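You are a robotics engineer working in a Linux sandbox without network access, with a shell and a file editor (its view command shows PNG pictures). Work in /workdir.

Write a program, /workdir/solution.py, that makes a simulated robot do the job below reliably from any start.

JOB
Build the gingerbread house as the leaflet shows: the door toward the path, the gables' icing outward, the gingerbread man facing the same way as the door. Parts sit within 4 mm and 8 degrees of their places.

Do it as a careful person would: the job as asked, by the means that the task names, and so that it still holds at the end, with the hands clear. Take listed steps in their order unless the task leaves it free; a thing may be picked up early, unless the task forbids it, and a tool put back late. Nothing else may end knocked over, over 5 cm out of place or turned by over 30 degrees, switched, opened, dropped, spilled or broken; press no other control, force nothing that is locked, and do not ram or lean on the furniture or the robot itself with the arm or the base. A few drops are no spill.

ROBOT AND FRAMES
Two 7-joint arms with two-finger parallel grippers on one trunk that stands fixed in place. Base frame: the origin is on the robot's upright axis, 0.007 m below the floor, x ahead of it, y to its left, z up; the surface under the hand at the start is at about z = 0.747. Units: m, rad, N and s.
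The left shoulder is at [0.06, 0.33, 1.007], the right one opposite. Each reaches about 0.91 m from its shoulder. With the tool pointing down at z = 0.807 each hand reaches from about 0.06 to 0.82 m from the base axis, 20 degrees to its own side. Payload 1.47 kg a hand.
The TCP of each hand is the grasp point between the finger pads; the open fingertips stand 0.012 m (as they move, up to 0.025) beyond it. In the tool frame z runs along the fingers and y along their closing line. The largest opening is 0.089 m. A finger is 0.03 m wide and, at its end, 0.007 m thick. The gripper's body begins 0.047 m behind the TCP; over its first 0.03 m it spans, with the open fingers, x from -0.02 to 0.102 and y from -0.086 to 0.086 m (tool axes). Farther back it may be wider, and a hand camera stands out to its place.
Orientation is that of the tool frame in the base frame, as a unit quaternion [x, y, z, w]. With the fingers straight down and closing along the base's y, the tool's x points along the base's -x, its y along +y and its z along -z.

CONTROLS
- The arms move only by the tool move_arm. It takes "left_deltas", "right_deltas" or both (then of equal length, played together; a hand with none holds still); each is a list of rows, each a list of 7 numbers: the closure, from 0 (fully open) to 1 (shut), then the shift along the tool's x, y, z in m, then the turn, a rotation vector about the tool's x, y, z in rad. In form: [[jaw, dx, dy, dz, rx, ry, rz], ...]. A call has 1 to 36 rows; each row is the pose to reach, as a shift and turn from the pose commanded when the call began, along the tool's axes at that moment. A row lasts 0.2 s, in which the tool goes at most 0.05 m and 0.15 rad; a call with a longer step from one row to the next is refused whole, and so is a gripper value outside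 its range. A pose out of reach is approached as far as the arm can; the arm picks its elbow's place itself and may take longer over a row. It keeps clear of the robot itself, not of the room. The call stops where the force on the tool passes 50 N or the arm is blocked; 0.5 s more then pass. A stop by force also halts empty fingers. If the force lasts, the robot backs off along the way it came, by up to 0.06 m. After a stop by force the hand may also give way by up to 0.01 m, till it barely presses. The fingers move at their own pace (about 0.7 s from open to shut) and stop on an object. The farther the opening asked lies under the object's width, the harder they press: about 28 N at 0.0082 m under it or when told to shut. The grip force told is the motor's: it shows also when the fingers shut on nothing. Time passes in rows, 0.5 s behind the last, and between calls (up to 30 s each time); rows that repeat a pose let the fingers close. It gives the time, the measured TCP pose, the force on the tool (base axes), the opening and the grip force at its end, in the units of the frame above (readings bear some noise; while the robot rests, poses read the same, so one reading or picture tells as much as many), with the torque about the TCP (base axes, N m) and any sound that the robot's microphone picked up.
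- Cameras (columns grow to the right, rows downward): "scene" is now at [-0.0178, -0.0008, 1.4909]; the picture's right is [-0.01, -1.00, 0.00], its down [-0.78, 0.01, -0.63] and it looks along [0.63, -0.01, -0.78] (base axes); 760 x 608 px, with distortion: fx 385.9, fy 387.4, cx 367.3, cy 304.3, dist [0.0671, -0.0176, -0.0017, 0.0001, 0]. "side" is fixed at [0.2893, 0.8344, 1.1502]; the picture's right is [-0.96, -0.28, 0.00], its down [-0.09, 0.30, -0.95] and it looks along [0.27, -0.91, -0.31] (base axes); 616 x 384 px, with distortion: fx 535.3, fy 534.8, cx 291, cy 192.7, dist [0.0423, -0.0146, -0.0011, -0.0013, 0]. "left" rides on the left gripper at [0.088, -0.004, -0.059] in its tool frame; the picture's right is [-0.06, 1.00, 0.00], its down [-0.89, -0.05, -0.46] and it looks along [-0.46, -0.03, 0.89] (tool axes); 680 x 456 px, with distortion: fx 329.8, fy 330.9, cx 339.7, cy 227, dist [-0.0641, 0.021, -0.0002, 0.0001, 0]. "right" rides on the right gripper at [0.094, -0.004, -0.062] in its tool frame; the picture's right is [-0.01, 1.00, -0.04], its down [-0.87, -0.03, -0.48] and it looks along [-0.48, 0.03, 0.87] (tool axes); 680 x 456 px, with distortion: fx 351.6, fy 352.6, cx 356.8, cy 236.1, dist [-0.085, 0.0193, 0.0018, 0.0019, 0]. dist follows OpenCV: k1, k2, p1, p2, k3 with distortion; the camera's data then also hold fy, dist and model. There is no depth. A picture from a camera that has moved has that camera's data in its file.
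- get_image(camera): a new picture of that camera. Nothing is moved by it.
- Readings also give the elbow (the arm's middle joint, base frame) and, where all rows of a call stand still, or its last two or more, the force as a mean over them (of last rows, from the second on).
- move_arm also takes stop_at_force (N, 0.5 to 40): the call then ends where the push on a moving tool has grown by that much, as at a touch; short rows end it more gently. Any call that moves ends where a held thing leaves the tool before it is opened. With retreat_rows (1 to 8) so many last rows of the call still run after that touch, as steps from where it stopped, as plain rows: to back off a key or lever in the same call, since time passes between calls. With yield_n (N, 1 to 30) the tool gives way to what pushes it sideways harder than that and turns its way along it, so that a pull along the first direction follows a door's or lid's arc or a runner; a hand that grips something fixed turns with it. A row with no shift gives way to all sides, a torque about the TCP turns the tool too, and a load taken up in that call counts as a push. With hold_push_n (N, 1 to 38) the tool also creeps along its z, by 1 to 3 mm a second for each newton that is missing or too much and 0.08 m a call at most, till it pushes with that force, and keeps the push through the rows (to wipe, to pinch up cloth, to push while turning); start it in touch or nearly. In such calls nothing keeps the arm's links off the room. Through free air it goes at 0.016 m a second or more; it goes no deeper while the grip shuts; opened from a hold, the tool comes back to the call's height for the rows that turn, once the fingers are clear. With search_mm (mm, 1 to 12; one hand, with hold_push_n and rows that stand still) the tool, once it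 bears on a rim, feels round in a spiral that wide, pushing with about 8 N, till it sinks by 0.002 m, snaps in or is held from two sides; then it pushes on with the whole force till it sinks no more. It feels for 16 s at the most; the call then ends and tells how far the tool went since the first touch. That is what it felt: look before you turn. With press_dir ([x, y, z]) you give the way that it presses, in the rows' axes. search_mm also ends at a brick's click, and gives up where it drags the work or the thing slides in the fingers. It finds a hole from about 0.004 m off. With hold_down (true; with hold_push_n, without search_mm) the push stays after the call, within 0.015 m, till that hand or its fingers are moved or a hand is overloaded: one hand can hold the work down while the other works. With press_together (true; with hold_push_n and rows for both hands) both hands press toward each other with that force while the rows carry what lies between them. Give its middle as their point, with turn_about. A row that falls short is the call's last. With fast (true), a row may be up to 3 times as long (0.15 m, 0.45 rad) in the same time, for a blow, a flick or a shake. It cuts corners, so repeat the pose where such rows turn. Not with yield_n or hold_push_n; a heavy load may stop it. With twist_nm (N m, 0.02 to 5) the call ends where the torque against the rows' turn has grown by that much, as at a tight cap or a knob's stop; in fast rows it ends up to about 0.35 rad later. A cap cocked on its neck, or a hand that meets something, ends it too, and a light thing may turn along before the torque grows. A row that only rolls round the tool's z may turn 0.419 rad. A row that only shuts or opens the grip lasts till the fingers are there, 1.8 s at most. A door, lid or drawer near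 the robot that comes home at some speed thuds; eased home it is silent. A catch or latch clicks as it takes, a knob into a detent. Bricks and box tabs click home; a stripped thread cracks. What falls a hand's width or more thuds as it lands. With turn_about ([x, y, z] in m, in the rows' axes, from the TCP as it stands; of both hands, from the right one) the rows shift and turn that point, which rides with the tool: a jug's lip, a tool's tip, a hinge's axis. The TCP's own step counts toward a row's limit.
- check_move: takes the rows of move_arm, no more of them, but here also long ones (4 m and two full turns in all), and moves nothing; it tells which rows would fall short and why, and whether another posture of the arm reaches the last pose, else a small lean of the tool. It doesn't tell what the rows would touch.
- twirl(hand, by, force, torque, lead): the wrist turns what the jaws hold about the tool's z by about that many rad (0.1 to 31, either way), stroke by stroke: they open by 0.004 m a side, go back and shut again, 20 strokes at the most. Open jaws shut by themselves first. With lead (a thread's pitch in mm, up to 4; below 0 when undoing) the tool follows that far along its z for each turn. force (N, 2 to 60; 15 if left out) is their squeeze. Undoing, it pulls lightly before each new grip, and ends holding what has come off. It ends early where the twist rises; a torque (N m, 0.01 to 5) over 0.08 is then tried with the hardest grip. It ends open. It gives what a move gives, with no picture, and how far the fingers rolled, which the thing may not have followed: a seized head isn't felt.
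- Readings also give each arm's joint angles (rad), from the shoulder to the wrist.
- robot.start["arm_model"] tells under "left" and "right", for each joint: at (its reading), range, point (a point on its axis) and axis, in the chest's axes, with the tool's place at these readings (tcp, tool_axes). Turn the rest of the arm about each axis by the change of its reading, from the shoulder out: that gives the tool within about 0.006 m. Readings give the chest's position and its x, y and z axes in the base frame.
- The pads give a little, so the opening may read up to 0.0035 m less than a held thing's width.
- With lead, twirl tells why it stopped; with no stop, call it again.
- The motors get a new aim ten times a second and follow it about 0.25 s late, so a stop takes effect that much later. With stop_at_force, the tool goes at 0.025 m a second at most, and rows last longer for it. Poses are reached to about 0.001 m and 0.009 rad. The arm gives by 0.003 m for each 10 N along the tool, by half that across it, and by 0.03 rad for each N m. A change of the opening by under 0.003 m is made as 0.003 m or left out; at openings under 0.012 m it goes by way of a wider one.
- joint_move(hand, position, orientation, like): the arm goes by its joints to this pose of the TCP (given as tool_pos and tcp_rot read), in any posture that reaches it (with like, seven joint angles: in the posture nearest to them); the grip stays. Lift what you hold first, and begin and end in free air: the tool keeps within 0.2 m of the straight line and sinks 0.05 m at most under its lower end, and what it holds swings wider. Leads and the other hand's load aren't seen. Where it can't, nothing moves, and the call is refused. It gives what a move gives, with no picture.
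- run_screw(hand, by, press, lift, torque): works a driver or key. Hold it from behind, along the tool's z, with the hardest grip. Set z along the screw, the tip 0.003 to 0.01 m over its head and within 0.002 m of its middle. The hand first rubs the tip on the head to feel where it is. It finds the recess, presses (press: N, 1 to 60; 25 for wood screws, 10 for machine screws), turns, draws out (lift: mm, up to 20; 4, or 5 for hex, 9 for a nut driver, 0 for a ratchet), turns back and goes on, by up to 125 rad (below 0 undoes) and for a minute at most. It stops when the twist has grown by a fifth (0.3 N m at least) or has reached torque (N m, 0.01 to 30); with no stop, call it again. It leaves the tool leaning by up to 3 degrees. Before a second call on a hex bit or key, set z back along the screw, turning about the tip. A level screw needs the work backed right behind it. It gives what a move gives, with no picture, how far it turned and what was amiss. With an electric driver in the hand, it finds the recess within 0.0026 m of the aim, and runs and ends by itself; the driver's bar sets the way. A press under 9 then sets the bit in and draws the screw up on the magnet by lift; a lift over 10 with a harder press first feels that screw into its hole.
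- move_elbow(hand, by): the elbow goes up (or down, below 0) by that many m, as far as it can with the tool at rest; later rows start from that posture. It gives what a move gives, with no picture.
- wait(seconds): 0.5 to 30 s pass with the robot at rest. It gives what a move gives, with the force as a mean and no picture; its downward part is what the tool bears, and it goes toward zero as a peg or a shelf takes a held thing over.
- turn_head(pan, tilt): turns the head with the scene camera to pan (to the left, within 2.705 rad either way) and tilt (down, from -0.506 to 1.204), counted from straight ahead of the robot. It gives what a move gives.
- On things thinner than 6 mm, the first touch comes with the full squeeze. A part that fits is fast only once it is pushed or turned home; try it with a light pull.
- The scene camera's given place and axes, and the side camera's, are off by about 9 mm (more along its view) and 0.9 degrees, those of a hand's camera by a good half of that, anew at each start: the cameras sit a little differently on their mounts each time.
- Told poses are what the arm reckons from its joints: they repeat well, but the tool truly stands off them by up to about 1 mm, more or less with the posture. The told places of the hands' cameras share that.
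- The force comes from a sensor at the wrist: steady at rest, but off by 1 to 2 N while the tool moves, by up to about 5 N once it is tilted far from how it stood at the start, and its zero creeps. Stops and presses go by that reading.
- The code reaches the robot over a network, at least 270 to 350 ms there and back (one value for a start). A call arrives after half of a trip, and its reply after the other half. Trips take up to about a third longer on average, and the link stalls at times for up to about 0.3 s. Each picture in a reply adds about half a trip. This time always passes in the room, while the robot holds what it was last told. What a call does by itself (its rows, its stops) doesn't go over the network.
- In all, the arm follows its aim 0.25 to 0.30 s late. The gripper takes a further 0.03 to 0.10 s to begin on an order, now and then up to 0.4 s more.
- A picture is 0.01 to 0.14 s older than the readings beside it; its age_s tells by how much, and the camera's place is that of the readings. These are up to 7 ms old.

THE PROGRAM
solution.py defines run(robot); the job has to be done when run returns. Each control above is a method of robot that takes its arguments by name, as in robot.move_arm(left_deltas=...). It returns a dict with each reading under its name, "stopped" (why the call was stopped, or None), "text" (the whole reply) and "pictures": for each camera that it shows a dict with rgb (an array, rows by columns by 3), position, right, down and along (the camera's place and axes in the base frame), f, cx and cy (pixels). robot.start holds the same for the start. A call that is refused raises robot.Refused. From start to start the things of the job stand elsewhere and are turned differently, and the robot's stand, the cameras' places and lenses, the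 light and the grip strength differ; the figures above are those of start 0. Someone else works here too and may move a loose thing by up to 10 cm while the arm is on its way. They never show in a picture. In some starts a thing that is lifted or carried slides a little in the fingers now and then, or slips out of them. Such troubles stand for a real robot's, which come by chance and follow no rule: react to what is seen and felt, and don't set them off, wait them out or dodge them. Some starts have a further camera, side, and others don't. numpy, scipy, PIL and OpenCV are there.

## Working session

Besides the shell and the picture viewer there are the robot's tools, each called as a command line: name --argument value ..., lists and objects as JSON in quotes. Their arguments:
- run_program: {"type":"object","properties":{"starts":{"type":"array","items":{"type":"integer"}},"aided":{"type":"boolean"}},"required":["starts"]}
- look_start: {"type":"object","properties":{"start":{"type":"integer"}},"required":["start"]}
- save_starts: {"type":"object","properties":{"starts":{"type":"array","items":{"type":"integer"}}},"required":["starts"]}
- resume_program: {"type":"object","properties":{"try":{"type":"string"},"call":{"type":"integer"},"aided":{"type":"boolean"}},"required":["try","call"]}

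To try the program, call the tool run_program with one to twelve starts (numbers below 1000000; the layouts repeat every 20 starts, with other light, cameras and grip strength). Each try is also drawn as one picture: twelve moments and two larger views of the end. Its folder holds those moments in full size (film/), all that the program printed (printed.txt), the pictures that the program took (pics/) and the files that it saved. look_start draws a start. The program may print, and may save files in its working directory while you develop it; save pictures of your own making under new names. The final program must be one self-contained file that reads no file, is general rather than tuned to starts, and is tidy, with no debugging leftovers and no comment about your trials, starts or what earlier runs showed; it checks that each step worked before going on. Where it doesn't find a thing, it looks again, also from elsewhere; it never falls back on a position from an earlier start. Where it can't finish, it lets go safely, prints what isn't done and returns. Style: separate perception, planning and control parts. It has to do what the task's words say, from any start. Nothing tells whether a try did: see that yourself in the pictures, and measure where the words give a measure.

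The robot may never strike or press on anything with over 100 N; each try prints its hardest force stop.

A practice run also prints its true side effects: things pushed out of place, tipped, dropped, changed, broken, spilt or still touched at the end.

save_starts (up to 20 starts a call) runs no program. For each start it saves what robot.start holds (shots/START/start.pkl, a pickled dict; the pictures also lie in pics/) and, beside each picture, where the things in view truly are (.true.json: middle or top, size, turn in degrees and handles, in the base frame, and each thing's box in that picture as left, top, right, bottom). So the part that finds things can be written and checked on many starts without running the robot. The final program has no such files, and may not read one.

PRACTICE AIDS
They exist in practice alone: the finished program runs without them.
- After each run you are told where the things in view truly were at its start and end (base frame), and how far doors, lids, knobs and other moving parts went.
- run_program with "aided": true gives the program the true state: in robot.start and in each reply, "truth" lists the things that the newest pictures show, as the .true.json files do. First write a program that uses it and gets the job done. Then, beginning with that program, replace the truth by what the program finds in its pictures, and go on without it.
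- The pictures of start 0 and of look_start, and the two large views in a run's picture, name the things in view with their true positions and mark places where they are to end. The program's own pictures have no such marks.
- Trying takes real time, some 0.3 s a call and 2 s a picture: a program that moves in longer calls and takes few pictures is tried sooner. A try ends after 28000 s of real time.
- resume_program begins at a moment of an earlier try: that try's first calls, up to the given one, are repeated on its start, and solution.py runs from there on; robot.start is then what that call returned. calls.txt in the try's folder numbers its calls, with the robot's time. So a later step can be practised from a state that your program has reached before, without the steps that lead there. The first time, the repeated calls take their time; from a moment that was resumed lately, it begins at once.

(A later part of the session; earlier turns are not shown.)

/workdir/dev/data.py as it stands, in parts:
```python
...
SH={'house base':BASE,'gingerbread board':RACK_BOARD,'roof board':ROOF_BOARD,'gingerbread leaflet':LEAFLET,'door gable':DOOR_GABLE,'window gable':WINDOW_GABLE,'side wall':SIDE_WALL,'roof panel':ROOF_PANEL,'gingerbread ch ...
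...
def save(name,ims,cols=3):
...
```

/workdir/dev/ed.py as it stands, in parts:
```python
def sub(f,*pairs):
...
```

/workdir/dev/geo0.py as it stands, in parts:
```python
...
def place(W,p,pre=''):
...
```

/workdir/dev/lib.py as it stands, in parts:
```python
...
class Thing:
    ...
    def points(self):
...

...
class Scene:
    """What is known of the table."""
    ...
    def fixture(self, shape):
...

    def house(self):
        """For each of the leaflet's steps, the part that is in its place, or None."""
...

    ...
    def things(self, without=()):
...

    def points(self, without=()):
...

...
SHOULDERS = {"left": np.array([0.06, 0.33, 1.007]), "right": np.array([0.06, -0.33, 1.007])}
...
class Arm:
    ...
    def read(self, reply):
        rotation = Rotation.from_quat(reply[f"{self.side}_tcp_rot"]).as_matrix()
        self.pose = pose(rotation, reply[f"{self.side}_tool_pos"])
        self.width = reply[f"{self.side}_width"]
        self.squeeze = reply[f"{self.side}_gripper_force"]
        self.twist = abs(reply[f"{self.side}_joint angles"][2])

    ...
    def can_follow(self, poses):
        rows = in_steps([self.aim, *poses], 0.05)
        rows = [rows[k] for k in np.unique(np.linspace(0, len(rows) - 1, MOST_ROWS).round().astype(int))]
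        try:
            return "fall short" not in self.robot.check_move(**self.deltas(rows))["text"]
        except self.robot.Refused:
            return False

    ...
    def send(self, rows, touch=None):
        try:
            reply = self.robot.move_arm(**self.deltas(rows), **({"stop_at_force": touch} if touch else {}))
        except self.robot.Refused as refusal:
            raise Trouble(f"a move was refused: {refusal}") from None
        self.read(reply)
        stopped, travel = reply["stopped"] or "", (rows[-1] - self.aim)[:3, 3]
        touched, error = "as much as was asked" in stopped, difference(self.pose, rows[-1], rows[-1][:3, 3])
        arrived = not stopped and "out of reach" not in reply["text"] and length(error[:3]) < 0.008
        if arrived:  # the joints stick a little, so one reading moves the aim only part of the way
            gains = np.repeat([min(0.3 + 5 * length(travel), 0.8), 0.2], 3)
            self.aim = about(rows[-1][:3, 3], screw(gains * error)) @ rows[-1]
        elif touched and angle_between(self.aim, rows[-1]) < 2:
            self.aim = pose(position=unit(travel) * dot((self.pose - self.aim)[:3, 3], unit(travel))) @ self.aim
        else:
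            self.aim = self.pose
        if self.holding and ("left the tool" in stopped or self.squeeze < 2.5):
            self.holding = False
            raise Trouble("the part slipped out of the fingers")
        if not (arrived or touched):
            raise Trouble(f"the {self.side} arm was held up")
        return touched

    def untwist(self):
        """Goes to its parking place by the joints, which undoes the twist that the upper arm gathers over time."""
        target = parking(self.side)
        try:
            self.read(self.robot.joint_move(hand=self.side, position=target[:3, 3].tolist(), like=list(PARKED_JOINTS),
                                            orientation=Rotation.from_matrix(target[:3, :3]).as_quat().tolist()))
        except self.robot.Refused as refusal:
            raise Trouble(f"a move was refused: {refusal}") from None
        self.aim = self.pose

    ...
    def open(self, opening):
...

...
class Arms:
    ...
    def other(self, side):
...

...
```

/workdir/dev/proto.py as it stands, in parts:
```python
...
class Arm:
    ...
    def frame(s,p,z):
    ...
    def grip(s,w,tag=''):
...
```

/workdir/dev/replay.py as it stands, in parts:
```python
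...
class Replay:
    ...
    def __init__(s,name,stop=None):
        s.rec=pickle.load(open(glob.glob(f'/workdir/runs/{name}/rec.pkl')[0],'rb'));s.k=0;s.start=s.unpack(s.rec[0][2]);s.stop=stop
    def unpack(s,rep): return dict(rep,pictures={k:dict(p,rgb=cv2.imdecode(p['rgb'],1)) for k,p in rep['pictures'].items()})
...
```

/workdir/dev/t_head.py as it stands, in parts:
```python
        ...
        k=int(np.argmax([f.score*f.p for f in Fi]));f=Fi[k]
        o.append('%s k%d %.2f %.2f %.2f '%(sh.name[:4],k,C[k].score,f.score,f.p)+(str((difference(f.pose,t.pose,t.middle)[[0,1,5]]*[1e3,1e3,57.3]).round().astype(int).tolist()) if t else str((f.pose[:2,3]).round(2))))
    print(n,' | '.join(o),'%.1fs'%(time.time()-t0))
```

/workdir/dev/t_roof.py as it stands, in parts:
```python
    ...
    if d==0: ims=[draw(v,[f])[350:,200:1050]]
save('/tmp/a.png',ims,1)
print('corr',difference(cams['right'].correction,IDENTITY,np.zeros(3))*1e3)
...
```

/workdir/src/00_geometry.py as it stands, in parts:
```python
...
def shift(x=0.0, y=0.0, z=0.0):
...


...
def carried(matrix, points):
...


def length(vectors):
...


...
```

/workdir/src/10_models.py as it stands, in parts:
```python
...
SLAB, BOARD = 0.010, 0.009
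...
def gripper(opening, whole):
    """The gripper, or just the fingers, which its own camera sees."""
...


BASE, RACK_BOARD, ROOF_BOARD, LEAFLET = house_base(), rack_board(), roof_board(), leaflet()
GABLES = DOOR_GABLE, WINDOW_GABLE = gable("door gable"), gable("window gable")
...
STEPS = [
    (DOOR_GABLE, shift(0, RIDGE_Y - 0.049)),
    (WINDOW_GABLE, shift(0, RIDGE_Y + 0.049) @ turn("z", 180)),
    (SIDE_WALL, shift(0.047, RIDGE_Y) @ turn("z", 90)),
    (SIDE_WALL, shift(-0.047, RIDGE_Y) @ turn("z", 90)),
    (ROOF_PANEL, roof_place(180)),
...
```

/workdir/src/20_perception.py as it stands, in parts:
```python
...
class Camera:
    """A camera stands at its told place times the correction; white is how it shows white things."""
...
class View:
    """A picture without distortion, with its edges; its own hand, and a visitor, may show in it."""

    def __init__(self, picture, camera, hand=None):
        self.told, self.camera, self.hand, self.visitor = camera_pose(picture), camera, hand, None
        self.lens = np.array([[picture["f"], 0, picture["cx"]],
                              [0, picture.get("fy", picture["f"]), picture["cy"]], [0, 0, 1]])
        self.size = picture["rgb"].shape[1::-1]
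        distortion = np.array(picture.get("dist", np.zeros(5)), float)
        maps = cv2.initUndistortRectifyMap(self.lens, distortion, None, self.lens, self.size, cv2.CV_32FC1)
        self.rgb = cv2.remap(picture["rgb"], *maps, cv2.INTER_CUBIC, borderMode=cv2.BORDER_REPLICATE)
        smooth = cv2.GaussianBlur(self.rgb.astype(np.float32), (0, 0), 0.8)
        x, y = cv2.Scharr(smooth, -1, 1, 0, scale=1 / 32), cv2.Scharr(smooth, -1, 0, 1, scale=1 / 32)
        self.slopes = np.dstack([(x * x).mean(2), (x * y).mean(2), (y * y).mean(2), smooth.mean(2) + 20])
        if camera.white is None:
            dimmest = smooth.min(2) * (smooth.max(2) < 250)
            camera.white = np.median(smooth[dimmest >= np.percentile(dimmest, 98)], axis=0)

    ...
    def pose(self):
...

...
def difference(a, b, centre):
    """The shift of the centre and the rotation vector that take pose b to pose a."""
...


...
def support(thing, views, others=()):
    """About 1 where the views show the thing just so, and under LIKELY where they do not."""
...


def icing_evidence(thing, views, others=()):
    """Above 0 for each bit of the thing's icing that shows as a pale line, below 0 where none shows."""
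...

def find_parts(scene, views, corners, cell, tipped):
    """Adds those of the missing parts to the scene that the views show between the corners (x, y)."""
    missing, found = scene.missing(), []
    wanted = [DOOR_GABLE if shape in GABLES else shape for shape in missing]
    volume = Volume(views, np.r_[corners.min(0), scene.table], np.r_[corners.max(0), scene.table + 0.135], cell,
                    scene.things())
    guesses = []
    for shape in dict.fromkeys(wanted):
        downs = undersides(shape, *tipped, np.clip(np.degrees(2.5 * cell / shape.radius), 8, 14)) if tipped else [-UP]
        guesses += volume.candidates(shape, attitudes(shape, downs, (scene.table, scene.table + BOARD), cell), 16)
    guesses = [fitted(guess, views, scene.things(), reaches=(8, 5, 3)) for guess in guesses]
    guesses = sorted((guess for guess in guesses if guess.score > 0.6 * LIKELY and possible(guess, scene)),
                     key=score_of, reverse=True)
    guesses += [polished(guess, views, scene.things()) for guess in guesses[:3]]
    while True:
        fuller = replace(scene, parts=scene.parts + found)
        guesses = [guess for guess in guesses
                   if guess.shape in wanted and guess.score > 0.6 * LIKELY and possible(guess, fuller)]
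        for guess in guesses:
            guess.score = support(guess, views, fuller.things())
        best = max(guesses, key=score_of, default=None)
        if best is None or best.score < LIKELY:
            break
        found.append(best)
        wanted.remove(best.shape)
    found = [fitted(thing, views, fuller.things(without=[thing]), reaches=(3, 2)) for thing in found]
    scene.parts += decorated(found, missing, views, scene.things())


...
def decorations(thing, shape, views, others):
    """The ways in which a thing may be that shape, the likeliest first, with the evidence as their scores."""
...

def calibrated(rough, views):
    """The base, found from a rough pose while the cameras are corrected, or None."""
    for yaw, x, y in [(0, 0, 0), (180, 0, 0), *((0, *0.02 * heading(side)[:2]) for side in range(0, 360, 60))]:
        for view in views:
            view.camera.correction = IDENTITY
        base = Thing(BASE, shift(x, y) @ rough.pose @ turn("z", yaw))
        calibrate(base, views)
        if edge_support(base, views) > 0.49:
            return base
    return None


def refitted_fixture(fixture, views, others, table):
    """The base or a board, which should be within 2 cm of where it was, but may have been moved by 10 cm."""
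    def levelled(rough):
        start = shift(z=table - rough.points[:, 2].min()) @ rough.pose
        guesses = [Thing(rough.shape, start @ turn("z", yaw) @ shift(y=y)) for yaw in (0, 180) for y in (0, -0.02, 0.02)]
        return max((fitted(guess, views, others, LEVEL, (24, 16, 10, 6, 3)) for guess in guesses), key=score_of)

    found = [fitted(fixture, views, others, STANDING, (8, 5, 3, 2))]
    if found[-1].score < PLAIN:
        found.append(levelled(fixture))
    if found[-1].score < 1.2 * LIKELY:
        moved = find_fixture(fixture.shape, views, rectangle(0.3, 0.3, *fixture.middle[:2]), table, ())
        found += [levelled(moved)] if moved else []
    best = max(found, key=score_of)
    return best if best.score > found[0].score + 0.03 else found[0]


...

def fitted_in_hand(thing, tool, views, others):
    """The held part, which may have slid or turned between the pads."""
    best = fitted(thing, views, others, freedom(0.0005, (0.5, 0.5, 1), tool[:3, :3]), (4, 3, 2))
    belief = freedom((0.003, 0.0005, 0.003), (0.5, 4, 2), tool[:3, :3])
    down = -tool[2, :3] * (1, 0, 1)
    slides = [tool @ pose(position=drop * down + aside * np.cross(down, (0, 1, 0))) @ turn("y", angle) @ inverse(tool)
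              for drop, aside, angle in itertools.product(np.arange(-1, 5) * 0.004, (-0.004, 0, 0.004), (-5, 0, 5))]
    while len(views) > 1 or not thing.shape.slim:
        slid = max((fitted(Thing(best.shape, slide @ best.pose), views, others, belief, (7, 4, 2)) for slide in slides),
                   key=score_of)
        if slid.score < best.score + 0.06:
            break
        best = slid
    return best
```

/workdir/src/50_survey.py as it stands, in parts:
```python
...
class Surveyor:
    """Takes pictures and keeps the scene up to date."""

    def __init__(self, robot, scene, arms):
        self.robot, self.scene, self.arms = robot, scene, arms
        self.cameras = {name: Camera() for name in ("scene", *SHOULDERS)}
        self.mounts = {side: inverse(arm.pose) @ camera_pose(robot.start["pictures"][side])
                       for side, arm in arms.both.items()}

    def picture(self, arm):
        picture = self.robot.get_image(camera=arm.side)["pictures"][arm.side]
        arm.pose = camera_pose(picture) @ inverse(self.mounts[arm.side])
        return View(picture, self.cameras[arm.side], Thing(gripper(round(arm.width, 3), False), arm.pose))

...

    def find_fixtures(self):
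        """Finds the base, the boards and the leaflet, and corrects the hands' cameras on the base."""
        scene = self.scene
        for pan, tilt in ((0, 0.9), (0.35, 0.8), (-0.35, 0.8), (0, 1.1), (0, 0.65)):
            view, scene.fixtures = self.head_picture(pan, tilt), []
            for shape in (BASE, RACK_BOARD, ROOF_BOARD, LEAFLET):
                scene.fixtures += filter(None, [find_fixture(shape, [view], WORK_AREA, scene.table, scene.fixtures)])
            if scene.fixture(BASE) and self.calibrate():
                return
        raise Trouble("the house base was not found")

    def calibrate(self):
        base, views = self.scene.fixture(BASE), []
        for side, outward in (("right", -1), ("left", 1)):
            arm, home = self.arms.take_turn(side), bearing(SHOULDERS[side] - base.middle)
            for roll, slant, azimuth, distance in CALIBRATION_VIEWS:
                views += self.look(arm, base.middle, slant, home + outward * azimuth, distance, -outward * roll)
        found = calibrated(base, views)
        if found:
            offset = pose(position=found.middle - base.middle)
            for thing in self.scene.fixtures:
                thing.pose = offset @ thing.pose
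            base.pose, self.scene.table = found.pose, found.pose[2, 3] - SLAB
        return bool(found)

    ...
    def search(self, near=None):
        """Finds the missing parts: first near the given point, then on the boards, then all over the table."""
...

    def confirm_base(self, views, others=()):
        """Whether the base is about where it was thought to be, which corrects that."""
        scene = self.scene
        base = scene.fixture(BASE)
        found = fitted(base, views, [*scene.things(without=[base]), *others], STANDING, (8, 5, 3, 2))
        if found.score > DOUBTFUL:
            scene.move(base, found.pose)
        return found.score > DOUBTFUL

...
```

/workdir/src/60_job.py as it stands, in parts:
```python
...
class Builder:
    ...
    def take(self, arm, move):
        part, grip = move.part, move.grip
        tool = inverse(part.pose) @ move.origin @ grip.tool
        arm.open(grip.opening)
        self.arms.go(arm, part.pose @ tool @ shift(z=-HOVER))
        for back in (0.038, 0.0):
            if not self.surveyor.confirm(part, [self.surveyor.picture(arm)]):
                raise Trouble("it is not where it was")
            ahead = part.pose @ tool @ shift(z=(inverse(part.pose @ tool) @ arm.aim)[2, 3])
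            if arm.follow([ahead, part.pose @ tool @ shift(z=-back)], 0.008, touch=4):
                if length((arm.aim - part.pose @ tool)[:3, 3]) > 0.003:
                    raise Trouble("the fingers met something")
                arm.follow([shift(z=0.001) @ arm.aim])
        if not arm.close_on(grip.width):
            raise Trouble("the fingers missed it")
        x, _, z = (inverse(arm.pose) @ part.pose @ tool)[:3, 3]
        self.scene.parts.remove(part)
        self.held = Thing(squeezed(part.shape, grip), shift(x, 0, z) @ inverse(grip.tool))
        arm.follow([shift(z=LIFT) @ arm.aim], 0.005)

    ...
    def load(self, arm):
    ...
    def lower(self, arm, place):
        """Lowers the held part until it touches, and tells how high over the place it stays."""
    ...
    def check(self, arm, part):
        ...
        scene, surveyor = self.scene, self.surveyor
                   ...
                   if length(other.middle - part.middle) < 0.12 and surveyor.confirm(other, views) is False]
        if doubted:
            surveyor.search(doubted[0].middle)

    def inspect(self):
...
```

```bash
cd /workdir/dev && python3 - <<'EOF'
from ed import *
sub('src/50_survey.py','''            offset = pose(position=found.middle - base.middle)
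            for thing in self.scene.fixtures:
                thing.pose = offset @ thing.pose
            base.pose, self.scene.table = found.pose, found.pose[2, 3] - SLAB
''','''            offset, self.scene.table = (found.middle - base.middle)[:2], found.pose[2, 3] - SLAB
            for thing in self.scene.fixtures:
                thing.pose = shift(*offset, self.scene.table - thing.points[:, 2].min()) @ thing.pose
            base.pose = found.pose
''')
sub('src/20_perception.py','''def calibrated(rough''','''def mistaken(thing, views, others):
    """Whether the icing in the views speaks plainly for another gable, or for the part being the other way round."""
    if not len(thing.shape.icing):
        return False
    shapes = GABLES if thing.shape in GABLES else [thing.shape]
    best = max(decorations(thing, shape, views, others)[0].score for shape in shapes)
    return best > icing_evidence(thing, views, others) + 0.1 * len(thing.shape.icing)


def calibrated(rough''')
sub('src/60_job.py','''        if doubted:
            surveyor.search(doubted[0].middle)
''','''        if not doubted and mistaken(part, views, scene.things(without=[part])):
            doubted = [part] + [other for other in scene.parts if {other.shape, part.shape} == set(GABLES)]
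            scene.parts = [other for other in scene.parts if other not in doubted]
        if doubted:
            surveyor.search(doubted[0].middle)
''')
EOF
cat > trace.py <<'EOF'
import pickle as _pk, time as _time, traceback as _tb
np.set_printoptions(precision=1,suppress=True,linewidth=200)
_LOG=[];_S=dict(t=0,n=0,truth=None,q={},b=None,wait=0);_PICS={};_SNAP=[]
def log(*a): _LOG.append('%d %.0f '%(_S['n'],_S['t'])+' '.join(' '.join(map(str,a)).split()))
def _q(side): return 'q%s'%np.array(_S['q'].get(side,[]))
class Recorder:
    def __init__(s,robot): s.r=robot;s.start=robot.start;s.Refused=robot.Refused;s.rec=[]
    def __getattr__(s,name):
        def f(**kw):
            _S['n']+=1;t=_time.time()
            try: rep=getattr(s.r,name)(**kw)
            except s.Refused as e: log('REFUSED',e);raise
            _S['wait']+=_time.time()-t
            s.rec.append((_S['n'],name,kw,{k:v for k,v in rep.items() if k not in('pictures',)}));_S['t']=rep.get('time',_S['t'])
            if name=='joint_move': log('untwist',kw['hand'],_q(kw['hand']),'>',np.array(rep[kw['hand']+'_joint angles']))
            for side in SHOULDERS:
                if side+'_joint angles' in rep: _S['q'][side]=rep[side+'_joint angles']
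            if name=='get_image':
                _S['truth']=rep.get('truth');p=rep['pictures'][kw['camera']]
                _PICS[_S['n']]=dict(p,cam=kw['camera'],rgb=cv2.imencode('.webp',p['rgb'],[cv2.IMWRITE_WEBP_QUALITY,101])[1] if 0 else cv2.imencode('.png',p['rgb'],[cv2.IMWRITE_PNG_COMPRESSION,1])[1])
            if name=='check_move' and 'fall short' in rep['text']:
                x=rep['text'];log('veto',x[:5],x[x.find('(')+1:].split(';')[0].replace('(1 is at the shoulder)',''),_q(x.split()[0]))
            if name!='check_move':
                snd=[l for l in rep['text'].split('\n') if 'sound' in l.lower() or 'heard' in l.lower()]
                if snd or (rep.get('stopped') and 'as much as' not in rep['stopped']) or 'out of reach' in rep['text']: log('!!',rep.get('stopped'),snd,'OOR' if 'out of reach' in rep['text'] else '')
            return rep
        return f
def _snap(kind,views=(),**extra):
    sc=_S['b'].scene
    _SNAP.append(dict(kind=kind,n=_S['n'],table=sc.table,unseen=sc.unseen,fixtures=[(t.shape.name,t.pose) for t in sc.fixtures],parts=[(t.shape.name,t.pose) for t in sc.parts],
        views=[(v.n,v.told,v.visitor.pose if v.visitor else None) for v in views],truth=_S['truth'],**extra))
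def _vs(thing):
    c=[t for t in _S['truth'] or [] if t['name'].split()[-1]==thing.shape.name.split()[-1]]
    if not c: return 'tilt %.1f'%np.degrees(np.arccos(min(1,thing.pose[2,2])))
    t=min(c,key=lambda t:length(t['centre']-thing.middle))
    return 'T-me %s tilt %d/%.1f'%(((t['centre']-thing.middle)@thing.pose[:3,:3]*1e3),t.get('tilt',0),np.degrees(np.arccos(min(1,thing.pose[2,2]))))
def _d(a,b,c,R):
    d=difference(a,b,c);return '%s%s'%(d[:3]@R*1e3,np.degrees(d[3:]@R))
def _wrap(cls,name):
    def deco(g):
        f=getattr(cls,name) if cls else globals()[name]
        def h(*a,**k): return g(f,*a,**k)
        setattr(cls,name,h) if cls else globals().__setitem__(name,h)
    return deco
@_wrap(Builder,'build')
def _(f,s): _S['b']=s;return f(s)
@_wrap(View,'__init__')
def _(f,s,p,c,hand=None):
    f(s,p,c,hand);s.n=_S['n']
    if hand: _PICS[s.n].update(tool=hand.pose,width=_S['b'].arms.both[_PICS[s.n]['cam']].width)
@_wrap(Builder,'choose')
def _(f,s,step,*a):
    log('=====',step,STEPS[step][0].name);_snap('plan',step=step);t=_time.time();m=f(s,step,*a);T=m.origin@m.grip.tool;U=m.entry[-1]@m.grip.tool
    log('plan',m.side,m.part.shape.name,'w%.0f pen%.1f cost %.1f tilt %.0f>%.0f'%(m.grip.width*1e3,m.grip.penalty,m.cost,np.degrees(np.arccos(-T[2,2].clip(-1,1))),np.degrees(np.arccos(-U[2,2].clip(-1,1)))),'from',m.part.middle*1e3,'' if m.final else 'REGRIP %s'%(m.entry[-1][:3,3]*1e3),'%.0fs'%(_time.time()-t),_q(m.side));return m
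@_wrap(None,'refitted')
def _(f,th,views,others):
    _snap('refit',views,name=th.shape.name,pose=th.pose);r=f(th,views,others);log('refit',th.shape.name,len(views),'%.2f'%r.score,_d(r.pose,th.pose,th.middle,th.pose[:3,:3]),_vs(r));return r
@_wrap(None,'refitted_fixture')
def _(f,th,views,*a):
    r=f(th,views,*a);log('fixture',th.shape.name,len(views),'%.2f'%r.score,_d(r.pose,th.pose,th.middle,th.pose[:3,:3]));return r
@_wrap(None,'fitted_in_hand')
def _(f,th,tool,views,others):
    _snap('hand',views,name=th.shape.name,pose=th.pose,tool=tool,edges=th.shape.edges);r=f(th,tool,views,others);log('hand',len(views),'%.2f'%r.score,_d(r.pose,th.pose,th.middle,th.pose[:3,:3]),_vs(r));return r
@_wrap(None,'mistaken')
def _(f,th,views,others):
    r=f(th,views,others)
    if len(th.shape.icing): log('icing',r,'%.1f'%icing_evidence(th,views,others),[round(float(w.score),1) for s in (GABLES if th.shape in GABLES else [th.shape]) for w in decorations(th,s,views,others)])
    return r
@_wrap(Surveyor,'confirm_base')
def _(f,s,views,o=()):
    b=s.scene.fixture(BASE);P=b.pose;_snap('base',views);r=f(s,views,o);log('base',r,'%.2f'%support(b,views,[*s.scene.things(without=[b]),*o]),_d(b.pose,P,b.middle,P[:3,:3]));return r
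@_wrap(Builder,'lower')
def _(f,s,arm,place):
    r=f(s,arm,place);log('lower %.1f'%(r*1e3),'err',_d(arm.pose@s.held.pose,place,place[:3,3],place[:3,:3]),_q(arm.side));return r
@_wrap(Arm,'close_on')
def _(f,s,w):
    r=f(s,w);log('close',r,s.width,s.squeeze);return r
@_wrap(Arms,'go')
def _(f,s,arm,target,load=None):
    r=f(s,arm,target,load)
    if load is not None: log('carry','TOUCHED' if r else 'ok',arm.pose[:3,3]*1e3)
    return r
@_wrap(Surveyor,'scan')
def _(f,s,frame,*a):
    old=list(s.scene.parts);r=f(s,frame,*a);_snap('scan',r[0],corners=r[1])
    log('scan',frame[:3,3]*1e3,len(r[0]),'lost',[p.shape.name for p in old if p not in s.scene.parts]);return r
@_wrap(None,'find_parts')
def _(f,scene,views,corners,*a):
    old=list(scene.parts);t=_time.time();f(scene,views,corners,*a);log('stage',a,'%.0fs'%(_time.time()-t))
    for p in scene.parts:
        if p not in old: log('found',p.shape.name,p.middle*1e3,'up',p.pose[2,:3].round(2).tolist(),'%.2f %.2f'%(support(p,views,scene.things(without=[p])),p.score))
@_wrap(None,'anchor')
def _(f,view,base,others):
    P=view.told;f(view,base,others);log('anchor',_d(view.told,P,base.middle,base.pose[:3,:3]),'slant %.0f'%np.degrees(np.arccos(-view.pose[2,2])))
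@_wrap(Trouble,'__init__')
def _(f,s,*a): log('TROUBLE',*a);return f(s,*a)
@_wrap(Builder,'finish')
def _(f,s):
    b=s.scene.fixture(BASE)
    log('final',[(sh.name[:4],((p.middle-carried(b.pose@pl,sh.middle))@b.pose[:3,:3]*1e3).round(1).tolist()) for (sh,pl),p in zip(STEPS,s.scene.house()) if p])
    return f(s)
_run=run
def run(robot):
    r=Recorder(robot);t=_time.time()
    try: _run(r)
    except Exception: _LOG.append(_tb.format_exc());print(_tb.format_exc()[-600:])
    finally:
        log('END real %.0f waiting %.0f pics %d'%(_time.time()-t,_S['wait'],len(_PICS)));open('log.txt','w').write('\n'.join(_LOG)+'\n');sv=_S['b'].surveyor
        _pk.dump(dict(rec=r.rec,snaps=_SNAP,cams={k:(c.correction,c.white) for k,c in sv.cameras.items()},mounts=sv.mounts),open('rec.pkl','wb'))
        ks=list(_PICS)
        for i in range(0,len(ks),50): _pk.dump({k:_PICS[k] for k in ks[i:i+50]},open('pics%d.pkl'%(i//50),'wb'))
EOF
rm replay.py; cat > snap.py <<'EOF'
from data import *
NAMED={s.name:s for s in SH.values()}
class Run:
    def __init__(s,name):
        s.dir=glob.glob(f'/workdir/runs/{name}')[0];s.__dict__.update(pickle.load(open(s.dir+'/rec.pkl','rb')));s.pics={}
        for f in glob.glob(s.dir+'/pics*.pkl'): s.pics.update(pickle.load(open(f,'rb')))
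        s.cameras={k:Camera(*v) for k,v in s.cams.items()}
    def rgb(s,n): return cv2.imdecode(s.pics[n]['rgb'],1)
    def view(s,n,told=None,visitor=None):
        p=s.pics[n];v=View(dict(p,rgb=s.rgb(n)),s.cameras[p['cam']],Thing(gripper(round(p['width'],3),False),p['tool']) if 'tool' in p else None);v.n=n
        if told is not None: v.told=told
        if visitor is not None: v.visitor=Thing(gripper(.008,True),visitor)
        return v
    def find(s,kind,n,name=None): return next(x for x in s.snaps if x['kind']==kind and x['n']==n and name in(None,x.get('name')))
    def get(s,kind,n=None,name=None):
        x=kind if isinstance(kind,dict) else s.find(kind,n,name)
        sc=Scene(x['table'],[Thing(NAMED[k],P) for k,P in x['fixtures']],[Thing(NAMED[k],P) for k,P in x['parts']],unseen=x['unseen'])
        return sc,[s.view(*v) for v in x['views']],x
    def sheet(s,ns,out='/tmp/a.png',cols=2):
        save(out,[s.rgb(n) for n in ns],cols)
EOF
cd .. && python3 build.py dev/trace.py && python3 -c "import solution"
```

```text
(no output)
```

run_program --starts '[3,9]' --aided true

```text
start 3: the program ran to its end; ended at 1727 s after 782 calls; force stops 0; side effects: none; picture: runs/025_start3/film.png
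truly, at the start (base frame, m): house base middle [0.479, -0.007, 0.758], turned -80.0 degrees; door gable middle [0.507, 0.231, 0.808], turned -78.0 degrees; window gable middle [0.463, 0.243, 0.808], turned -85.0 degrees; side wall middle [0.352, 0.233, 0.789], turned 95.0 degrees; roof panel middle [0.398, -0.254, 0.769], turned 108.0 degrees; side wall middle [0.383, 0.243, 0.789], turned 102.0 degrees; roof panel middle [0.534, -0.207, 0.769], turned -85.0 degrees; gingerbread chimney middle [0.401, -0.367, 0.776], turned 51.0 degrees; gingerbread tree middle [0.303, 0.186, 0.792], turned 95.0 degrees; gingerbread man middle [0.313, 0.256, 0.789], turned 102.0 degrees; peppermint stick middle [0.462, -0.327, 0.783], turned 99.0 degrees; peppermint stick middle [0.562, -0.287, 0.783], turned -38.0 degrees; gingerbread board middle [0.414, 0.239, 0.756], turned -85.0 degrees; roof board middle [0.475, -0.263, 0.758], turned -82.0 degrees; gingerbread leaflet middle [0.775, -0.037, 0.879], turned -90.0 degrees
truly, at the end (base frame, m): house base middle [0.473, -0.002, 0.758], turned -80.0 degrees; door gable middle [0.454, -0.005, 0.809], turned -81.0 degrees; window gable middle [0.551, 0.01, 0.809], turned 100.0 degrees; side wall middle [0.588, 0.029, 0.78], turned -100.0 degrees; roof panel middle [0.397, -0.325, 0.769], turned 0.0 degrees; side wall middle [0.509, -0.043, 0.79], turned -170.0 degrees; roof panel middle [0.615, 0.159, 0.765], turned 35.0 degrees; gingerbread chimney middle [0.581, 0.083, 0.767], turned 52.0 degrees; gingerbread tree middle [0.303, 0.186, 0.792], turned 95.0 degrees; gingerbread man middle [0.463, -0.254, 0.789], turned 40.0 degrees; peppermint stick middle [0.462, -0.327, 0.783], turned 99.0 degrees; peppermint stick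 middle [0.562, -0.287, 0.783], turned -38.0 degrees; gingerbread board middle [0.413, 0.239, 0.756], turned -85.0 degrees; roof board middle [0.475, -0.263, 0.758], turned -82.0 degrees
gingerbread man: the base is not where it was
side wall: it met something on its way in
Stopped: not found: side wall.
Not in place: door gable, window gable, side wall, side wall, roof panel, roof panel, chimney, gingerbread man, tree, peppermint stick, peppermint stick

start 9: the program ran to its end; ended at 1379 s after 655 calls; force stops 0; side effects: none; picture: runs/025_start9/film.png
truly, at the start (base frame, m): house base middle [0.516, -0.011, 0.743], turned -94.0 degrees; door gable middle [0.467, 0.232, 0.793], turned 99.0 degrees; window gable middle [0.507, 0.231, 0.793], turned 90.0 degrees; side wall middle [0.356, 0.215, 0.774], turned 99.0 degrees; roof panel middle [0.417, -0.262, 0.754], turned 87.0 degrees; side wall middle [0.392, 0.212, 0.774], turned 102.0 degrees; roof panel middle [0.593, -0.267, 0.754], turned -110.0 degrees; gingerbread chimney middle [0.384, -0.346, 0.761], turned 111.0 degrees; gingerbread tree middle [0.31, 0.165, 0.777], turned 100.0 degrees; gingerbread man middle [0.297, 0.248, 0.774], turned -81.0 degrees; peppermint stick middle [0.48, -0.346, 0.768], turned 24.0 degrees; peppermint stick middle [0.559, -0.352, 0.768], turned 125.0 degrees; gingerbread board middle [0.417, 0.224, 0.741], turned -81.0 degrees; roof board middle [0.491, -0.287, 0.743], turned -84.0 degrees; gingerbread leaflet middle [0.773, 0.0, 0.864], turned -90.0 degrees
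truly, at the end (base frame, m): house base middle [0.516, -0.011, 0.743], turned -94.0 degrees; door gable middle [0.628, 0.199, 0.735], turned 169.0 degrees; window gable middle [0.596, -0.017, 0.794], turned 86.0 degrees; side wall middle [0.55, 0.032, 0.775], turned 177.0 degrees; roof panel middle [0.596, -0.23, 0.754], turned -80.0 degrees; side wall middle [0.543, -0.06, 0.775], turned 176.0 degrees; roof panel middle [0.389, -0.254, 0.754], turned 100.0 degrees; gingerbread chimney middle [0.599, 0.129, 0.752], turned -63.0 degrees; gingerbread tree middle [0.303, 0.164, 0.777], turned 99.0 degrees; gingerbread man middle [0.29, 0.247, 0.774], turned -81.0 degrees; peppermint stick middle [0.48, -0.346, 0.768], turned 24.0 degrees; peppermint stick middle [0.559, -0.352, 0.768], turned 125.0 degrees; roof board middle [0.491, -0.287, 0.743], turned -84.0 degrees; gingerbread board middle [0.41, 0.223, 0.741], turned -81.0 degrees
chimney: it is not where it was
roof panel: the base is not where it was
side wall: the right arm was held up
door gable: the base is not where it was
door gable: the part slipped out of the fingers
Stopped: the door gable cannot be gripped where it is.
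Not in place: door gable, window gable, side wall, side wall, roof panel, roof panel, chimney, gingerbread man, tree, peppermint stick, peppermint stick
```

```bash
cd /workdir; ls; ls runs | tail -20; wc -l src/*.py
```

```text
build.py
dev
pics
runs
shots
solution.py
src
start0
tab.py
017_start5
017_start6
017_start8
017_start9
018_start12
018_start13
018_start14
018_start15
018_start16
018_start17
018_start18
018_start19
019_start3
020_start3
021_start3
022_start3
023_start3
024_start3
025_start3
025_start9
  115 src/00_geometry.py
  357 src/10_models.py
   78 src/15_scene.py
  576 src/20_perception.py
  174 src/30_paths.py
  242 src/35_grips.py
  148 src/40_control.py
  137 src/50_survey.py
  205 src/60_job.py
 2032 total
```

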